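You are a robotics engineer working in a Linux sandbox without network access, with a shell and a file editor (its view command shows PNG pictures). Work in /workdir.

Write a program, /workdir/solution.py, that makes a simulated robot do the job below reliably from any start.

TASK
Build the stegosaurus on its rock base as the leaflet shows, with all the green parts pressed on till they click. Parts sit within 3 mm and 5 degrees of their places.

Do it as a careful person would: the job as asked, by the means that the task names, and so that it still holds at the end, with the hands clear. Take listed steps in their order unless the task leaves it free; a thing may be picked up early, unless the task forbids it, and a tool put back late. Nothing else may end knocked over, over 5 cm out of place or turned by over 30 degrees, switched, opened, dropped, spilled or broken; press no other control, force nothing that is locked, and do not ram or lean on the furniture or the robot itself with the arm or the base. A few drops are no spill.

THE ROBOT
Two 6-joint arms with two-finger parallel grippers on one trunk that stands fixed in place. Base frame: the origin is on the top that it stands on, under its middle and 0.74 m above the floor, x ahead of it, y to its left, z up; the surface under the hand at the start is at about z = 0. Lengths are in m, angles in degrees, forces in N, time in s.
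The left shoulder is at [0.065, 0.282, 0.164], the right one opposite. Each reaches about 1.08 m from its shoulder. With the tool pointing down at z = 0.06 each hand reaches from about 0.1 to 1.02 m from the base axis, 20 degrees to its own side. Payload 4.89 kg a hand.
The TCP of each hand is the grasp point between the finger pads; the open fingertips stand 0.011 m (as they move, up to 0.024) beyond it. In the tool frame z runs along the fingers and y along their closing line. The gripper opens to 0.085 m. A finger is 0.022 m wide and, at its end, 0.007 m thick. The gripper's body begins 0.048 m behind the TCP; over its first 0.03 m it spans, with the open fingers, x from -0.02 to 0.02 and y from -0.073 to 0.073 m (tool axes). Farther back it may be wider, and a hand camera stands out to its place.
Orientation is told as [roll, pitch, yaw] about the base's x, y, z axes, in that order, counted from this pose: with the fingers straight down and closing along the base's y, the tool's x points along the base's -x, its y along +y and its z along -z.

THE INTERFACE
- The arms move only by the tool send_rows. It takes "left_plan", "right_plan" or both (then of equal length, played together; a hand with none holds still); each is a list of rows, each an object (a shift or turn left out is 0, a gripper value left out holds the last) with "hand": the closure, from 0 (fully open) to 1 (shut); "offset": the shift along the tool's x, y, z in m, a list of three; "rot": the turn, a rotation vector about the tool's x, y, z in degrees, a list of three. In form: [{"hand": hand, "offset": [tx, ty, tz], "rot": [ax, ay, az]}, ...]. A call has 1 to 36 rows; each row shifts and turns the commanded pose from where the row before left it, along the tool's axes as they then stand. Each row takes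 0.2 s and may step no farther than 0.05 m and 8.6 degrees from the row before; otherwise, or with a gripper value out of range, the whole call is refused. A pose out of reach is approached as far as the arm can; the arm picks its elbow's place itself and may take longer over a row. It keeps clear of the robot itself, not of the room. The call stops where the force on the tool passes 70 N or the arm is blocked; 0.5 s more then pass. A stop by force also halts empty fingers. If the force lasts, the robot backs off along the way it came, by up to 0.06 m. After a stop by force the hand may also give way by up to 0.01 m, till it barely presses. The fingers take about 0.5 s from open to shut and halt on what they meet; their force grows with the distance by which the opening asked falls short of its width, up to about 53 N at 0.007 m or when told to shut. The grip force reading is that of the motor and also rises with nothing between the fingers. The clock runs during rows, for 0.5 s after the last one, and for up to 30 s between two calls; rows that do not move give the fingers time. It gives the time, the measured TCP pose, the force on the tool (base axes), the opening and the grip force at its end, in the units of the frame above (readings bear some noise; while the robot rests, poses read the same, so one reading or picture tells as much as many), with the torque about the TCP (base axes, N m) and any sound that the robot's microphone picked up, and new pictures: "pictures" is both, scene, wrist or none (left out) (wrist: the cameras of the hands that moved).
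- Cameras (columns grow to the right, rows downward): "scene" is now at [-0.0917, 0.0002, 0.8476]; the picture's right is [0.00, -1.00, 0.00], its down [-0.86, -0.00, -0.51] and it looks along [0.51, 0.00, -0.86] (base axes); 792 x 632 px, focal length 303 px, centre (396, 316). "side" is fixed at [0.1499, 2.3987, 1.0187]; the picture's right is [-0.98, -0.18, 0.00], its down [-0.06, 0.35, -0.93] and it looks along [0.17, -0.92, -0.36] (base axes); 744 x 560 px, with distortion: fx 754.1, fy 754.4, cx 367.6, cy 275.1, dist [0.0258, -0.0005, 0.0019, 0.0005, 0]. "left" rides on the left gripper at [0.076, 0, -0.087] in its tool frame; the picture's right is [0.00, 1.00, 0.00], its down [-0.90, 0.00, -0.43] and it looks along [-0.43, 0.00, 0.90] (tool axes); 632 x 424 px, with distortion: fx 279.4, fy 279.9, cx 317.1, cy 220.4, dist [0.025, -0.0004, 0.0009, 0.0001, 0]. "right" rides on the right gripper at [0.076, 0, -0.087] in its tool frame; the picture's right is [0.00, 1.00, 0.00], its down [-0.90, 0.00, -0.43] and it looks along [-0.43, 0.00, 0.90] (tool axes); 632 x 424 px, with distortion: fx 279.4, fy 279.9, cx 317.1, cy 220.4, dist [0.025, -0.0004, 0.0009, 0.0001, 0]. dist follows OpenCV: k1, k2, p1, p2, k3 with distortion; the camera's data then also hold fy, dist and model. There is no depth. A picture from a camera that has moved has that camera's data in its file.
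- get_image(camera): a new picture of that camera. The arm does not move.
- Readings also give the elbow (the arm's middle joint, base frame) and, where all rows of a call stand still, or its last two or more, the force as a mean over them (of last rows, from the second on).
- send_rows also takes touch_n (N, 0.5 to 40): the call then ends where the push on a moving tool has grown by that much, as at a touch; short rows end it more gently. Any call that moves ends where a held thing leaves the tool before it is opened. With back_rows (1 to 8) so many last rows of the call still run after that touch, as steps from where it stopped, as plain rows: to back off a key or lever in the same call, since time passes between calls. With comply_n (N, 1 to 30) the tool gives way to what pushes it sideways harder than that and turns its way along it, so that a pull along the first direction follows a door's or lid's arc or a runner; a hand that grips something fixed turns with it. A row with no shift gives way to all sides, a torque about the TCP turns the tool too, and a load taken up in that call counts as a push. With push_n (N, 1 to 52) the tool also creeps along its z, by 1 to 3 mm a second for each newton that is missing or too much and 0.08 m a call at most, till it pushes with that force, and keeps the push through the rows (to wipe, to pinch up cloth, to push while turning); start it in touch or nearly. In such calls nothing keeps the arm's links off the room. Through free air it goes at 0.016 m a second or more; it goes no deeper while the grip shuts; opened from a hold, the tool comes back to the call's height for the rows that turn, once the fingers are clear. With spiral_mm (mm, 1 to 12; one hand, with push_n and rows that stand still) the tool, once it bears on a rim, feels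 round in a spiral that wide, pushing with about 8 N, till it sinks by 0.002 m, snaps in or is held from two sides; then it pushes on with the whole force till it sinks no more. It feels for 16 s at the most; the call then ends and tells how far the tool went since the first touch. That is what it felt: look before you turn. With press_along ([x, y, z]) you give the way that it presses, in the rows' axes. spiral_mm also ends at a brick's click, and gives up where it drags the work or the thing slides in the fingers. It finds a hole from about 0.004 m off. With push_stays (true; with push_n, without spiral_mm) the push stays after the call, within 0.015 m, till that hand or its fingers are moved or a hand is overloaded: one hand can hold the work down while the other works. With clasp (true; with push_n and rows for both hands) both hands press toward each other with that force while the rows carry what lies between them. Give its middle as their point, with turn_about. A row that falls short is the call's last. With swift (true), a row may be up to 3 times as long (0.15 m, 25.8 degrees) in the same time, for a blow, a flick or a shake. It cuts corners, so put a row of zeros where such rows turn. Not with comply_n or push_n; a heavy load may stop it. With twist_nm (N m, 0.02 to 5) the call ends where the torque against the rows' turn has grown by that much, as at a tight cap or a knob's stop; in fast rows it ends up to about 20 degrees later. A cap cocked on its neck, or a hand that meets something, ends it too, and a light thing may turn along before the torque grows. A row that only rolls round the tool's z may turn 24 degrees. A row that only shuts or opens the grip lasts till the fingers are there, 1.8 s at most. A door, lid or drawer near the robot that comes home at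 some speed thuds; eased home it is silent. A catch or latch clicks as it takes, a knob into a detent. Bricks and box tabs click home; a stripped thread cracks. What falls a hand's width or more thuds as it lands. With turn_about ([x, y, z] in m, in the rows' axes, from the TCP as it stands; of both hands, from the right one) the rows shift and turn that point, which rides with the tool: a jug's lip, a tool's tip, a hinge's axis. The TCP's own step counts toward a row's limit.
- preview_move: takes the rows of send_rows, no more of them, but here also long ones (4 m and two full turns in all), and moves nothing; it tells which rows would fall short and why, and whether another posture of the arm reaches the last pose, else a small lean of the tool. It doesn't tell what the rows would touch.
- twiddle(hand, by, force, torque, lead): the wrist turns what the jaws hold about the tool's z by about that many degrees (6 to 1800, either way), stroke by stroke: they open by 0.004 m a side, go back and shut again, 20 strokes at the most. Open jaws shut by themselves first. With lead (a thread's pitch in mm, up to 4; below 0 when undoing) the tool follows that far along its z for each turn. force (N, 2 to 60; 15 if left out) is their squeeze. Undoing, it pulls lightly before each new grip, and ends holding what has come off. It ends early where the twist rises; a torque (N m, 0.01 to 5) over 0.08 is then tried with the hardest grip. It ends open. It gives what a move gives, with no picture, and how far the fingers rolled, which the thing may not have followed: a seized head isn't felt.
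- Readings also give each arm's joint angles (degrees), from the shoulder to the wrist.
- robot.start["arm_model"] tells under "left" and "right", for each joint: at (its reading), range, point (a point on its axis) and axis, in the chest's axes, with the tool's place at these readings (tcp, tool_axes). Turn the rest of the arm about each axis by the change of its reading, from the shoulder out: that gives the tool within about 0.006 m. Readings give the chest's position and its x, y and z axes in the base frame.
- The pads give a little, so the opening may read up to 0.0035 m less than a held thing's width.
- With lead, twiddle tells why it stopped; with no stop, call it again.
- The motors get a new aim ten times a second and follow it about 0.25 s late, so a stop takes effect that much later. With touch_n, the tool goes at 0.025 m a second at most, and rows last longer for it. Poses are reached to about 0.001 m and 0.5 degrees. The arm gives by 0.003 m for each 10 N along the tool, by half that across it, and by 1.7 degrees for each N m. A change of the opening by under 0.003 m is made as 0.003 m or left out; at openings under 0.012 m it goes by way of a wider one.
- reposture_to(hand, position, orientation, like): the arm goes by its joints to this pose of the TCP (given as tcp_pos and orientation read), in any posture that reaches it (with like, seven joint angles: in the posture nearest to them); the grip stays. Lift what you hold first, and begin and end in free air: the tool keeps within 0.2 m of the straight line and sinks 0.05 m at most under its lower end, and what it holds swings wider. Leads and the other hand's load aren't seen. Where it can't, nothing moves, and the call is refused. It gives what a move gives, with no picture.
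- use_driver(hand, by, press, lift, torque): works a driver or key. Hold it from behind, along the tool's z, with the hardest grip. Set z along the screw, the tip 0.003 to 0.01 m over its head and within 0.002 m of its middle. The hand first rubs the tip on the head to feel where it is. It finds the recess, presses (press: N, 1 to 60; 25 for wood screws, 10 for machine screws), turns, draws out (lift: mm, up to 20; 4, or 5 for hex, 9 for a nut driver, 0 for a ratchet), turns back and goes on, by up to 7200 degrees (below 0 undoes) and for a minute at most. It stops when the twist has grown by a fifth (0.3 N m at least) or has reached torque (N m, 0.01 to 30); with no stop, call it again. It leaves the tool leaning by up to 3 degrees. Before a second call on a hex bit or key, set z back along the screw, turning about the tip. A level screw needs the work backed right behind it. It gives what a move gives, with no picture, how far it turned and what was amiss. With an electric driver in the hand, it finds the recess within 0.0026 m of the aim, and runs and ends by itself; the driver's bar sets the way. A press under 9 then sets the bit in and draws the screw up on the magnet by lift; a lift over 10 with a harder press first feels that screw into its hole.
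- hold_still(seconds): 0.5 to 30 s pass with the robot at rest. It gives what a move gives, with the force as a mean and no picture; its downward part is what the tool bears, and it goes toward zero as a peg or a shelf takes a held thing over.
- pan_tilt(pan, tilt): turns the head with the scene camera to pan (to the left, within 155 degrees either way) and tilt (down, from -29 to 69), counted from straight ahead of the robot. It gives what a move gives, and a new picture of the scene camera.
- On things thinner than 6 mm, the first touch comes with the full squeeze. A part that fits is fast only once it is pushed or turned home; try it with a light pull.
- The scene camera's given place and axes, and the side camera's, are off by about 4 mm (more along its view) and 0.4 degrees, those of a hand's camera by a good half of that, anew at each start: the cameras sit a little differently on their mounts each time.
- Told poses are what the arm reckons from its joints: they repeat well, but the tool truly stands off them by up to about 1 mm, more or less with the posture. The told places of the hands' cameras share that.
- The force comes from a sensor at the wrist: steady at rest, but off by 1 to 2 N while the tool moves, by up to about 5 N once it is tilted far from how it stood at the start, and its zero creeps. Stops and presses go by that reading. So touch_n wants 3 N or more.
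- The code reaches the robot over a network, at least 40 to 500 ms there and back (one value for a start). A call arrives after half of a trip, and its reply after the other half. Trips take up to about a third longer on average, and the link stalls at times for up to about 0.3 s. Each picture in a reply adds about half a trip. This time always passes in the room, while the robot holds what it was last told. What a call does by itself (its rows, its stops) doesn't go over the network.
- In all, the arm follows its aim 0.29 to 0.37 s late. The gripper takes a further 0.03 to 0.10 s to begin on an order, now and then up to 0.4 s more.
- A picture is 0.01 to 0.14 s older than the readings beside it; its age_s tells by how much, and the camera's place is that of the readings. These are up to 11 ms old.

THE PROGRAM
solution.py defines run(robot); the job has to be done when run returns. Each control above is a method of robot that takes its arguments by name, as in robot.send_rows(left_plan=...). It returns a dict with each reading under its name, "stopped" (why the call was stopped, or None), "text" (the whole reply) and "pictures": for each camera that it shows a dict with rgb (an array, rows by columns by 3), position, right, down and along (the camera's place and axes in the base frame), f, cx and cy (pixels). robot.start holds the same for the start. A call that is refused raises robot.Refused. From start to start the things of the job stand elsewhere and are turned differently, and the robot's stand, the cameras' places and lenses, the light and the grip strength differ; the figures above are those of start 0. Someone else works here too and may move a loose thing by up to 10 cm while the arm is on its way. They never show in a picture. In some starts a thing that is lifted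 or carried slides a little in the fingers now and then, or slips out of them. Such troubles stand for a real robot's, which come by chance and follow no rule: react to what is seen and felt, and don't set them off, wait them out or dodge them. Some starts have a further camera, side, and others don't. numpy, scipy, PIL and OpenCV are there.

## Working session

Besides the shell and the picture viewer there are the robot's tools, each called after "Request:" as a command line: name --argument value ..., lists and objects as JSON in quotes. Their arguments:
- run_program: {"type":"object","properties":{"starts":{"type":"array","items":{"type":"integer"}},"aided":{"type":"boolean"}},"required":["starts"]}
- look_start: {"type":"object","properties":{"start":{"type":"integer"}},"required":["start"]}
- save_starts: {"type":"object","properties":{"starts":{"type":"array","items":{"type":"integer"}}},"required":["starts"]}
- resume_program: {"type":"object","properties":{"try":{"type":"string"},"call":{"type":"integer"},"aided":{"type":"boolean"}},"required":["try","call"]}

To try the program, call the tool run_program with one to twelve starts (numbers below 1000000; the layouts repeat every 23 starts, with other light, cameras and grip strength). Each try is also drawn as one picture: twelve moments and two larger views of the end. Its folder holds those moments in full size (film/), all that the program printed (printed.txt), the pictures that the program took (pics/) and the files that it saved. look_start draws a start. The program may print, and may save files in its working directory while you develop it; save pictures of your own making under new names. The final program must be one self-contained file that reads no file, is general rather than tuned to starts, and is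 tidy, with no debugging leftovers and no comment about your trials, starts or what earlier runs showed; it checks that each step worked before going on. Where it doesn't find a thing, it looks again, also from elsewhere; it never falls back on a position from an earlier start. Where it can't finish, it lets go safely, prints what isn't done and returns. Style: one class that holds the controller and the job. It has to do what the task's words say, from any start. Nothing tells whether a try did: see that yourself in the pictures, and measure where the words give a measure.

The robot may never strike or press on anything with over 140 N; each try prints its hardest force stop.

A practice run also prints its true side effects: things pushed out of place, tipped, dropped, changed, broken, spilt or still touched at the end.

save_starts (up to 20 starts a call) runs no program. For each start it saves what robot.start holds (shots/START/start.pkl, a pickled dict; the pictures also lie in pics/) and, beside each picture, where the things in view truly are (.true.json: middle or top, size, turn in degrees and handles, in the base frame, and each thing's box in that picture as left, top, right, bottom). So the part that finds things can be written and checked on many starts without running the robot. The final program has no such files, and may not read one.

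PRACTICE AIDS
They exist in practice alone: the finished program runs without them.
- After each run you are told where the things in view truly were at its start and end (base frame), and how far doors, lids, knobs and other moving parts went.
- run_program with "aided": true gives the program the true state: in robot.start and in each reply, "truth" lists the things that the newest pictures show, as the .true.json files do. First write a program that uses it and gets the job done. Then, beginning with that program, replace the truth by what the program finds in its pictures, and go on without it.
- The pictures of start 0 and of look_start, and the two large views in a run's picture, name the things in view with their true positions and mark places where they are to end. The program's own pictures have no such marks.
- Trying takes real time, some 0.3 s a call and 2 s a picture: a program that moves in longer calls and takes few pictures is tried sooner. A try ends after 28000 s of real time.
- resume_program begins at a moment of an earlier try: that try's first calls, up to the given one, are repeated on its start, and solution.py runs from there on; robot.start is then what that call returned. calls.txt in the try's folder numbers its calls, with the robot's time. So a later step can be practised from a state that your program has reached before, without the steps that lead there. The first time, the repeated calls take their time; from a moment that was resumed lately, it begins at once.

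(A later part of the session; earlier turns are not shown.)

```bash
cd /workdir && cmp solution.py dev/core_v10.py && echo "identical to tested version" && python3 -m py_compile solution.py && echo compiles && wc -l solution.py && grep -nE "^class |^def |open\(|truth|imwrite|pickle" solution.py
```

```text
identical to tested version
compiles
1961 solution.py
16:def frame(x=0.0, y=0.0, z=0.0, roll=0.0, pitch=0.0, yaw=0.0):
23:def unframe(pose):
27:def apply(pose, points):
31:def unit(vectors):
35:def wrap(angle, period=360):
39:def upright(pose):
44:def on_table(pose):
53:def mirrored(*points):
58:def block(x, y, length, width, low, high):
62:def slot(x, y, length, width, z, slope=0.0):
67:def level(outline, z):
71:def faces(solids):
78:def outside(planes, points):
83:def shape(solids, slots=(), colour=None, **facts):
108:def gap_between(one, pose, other, other_pose):
115:def leg(*sections):
124:def plate(colour, tab, half, waist, height):
131:def spike():
200:def reach(opening):
208:def gripper(opening):
220:def hand_shape(opening):
229:def arm_spheres(start, hand, goal):
259:def wrist_turn(start, hand, pose):
268:def head_grip(lean):
273:def leaflet_gap(pose, spheres):
280:def camera_pose(picture):
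287:def project(view, points):
298:def pixels(view, points):
302:def point_at(view, pixel, z):
311:def sample(image, where):
315:def cast(planes, eye, rays):
326:def visible_edges(view, kind, pose, blockers):
353:def find_edges(view, at, along, radius):
368:def colour_mask(view, colour):
383:def silhouette(view, solids, pose, corner=(0, 0), size=None):
391:def match_blob(view, blob, corner, kind):
413:def standing_parts(view):
434:def find_outline(views, kind, xs, ys, yaws):
458:def from_table(kind):
463:def middle(thing):
467:def over(part):
472:def way_down(tool, opening, things):
478:def count_near(tool, others, distance):
483:def range_to(thing, eye, target):
489:def in_line(thing, eye, target):
496:def meeting_point(blobs):
505:def groupings(per_view, spot, radius):
519:def tangent_planes(blob):
530:def covered(part, blob):
536:def poses_between(corners, planes):
557:def rested(kind, pose):
572:def pinches(part):
610:def pinch_depths(axes, shift, z, front, back, floor):
618:def can_stand(tool, width):
625:def step(name, kind, hand, parent, x, y, z, depth, aid=None):
676:class Builder:
1960:def run(robot):
```

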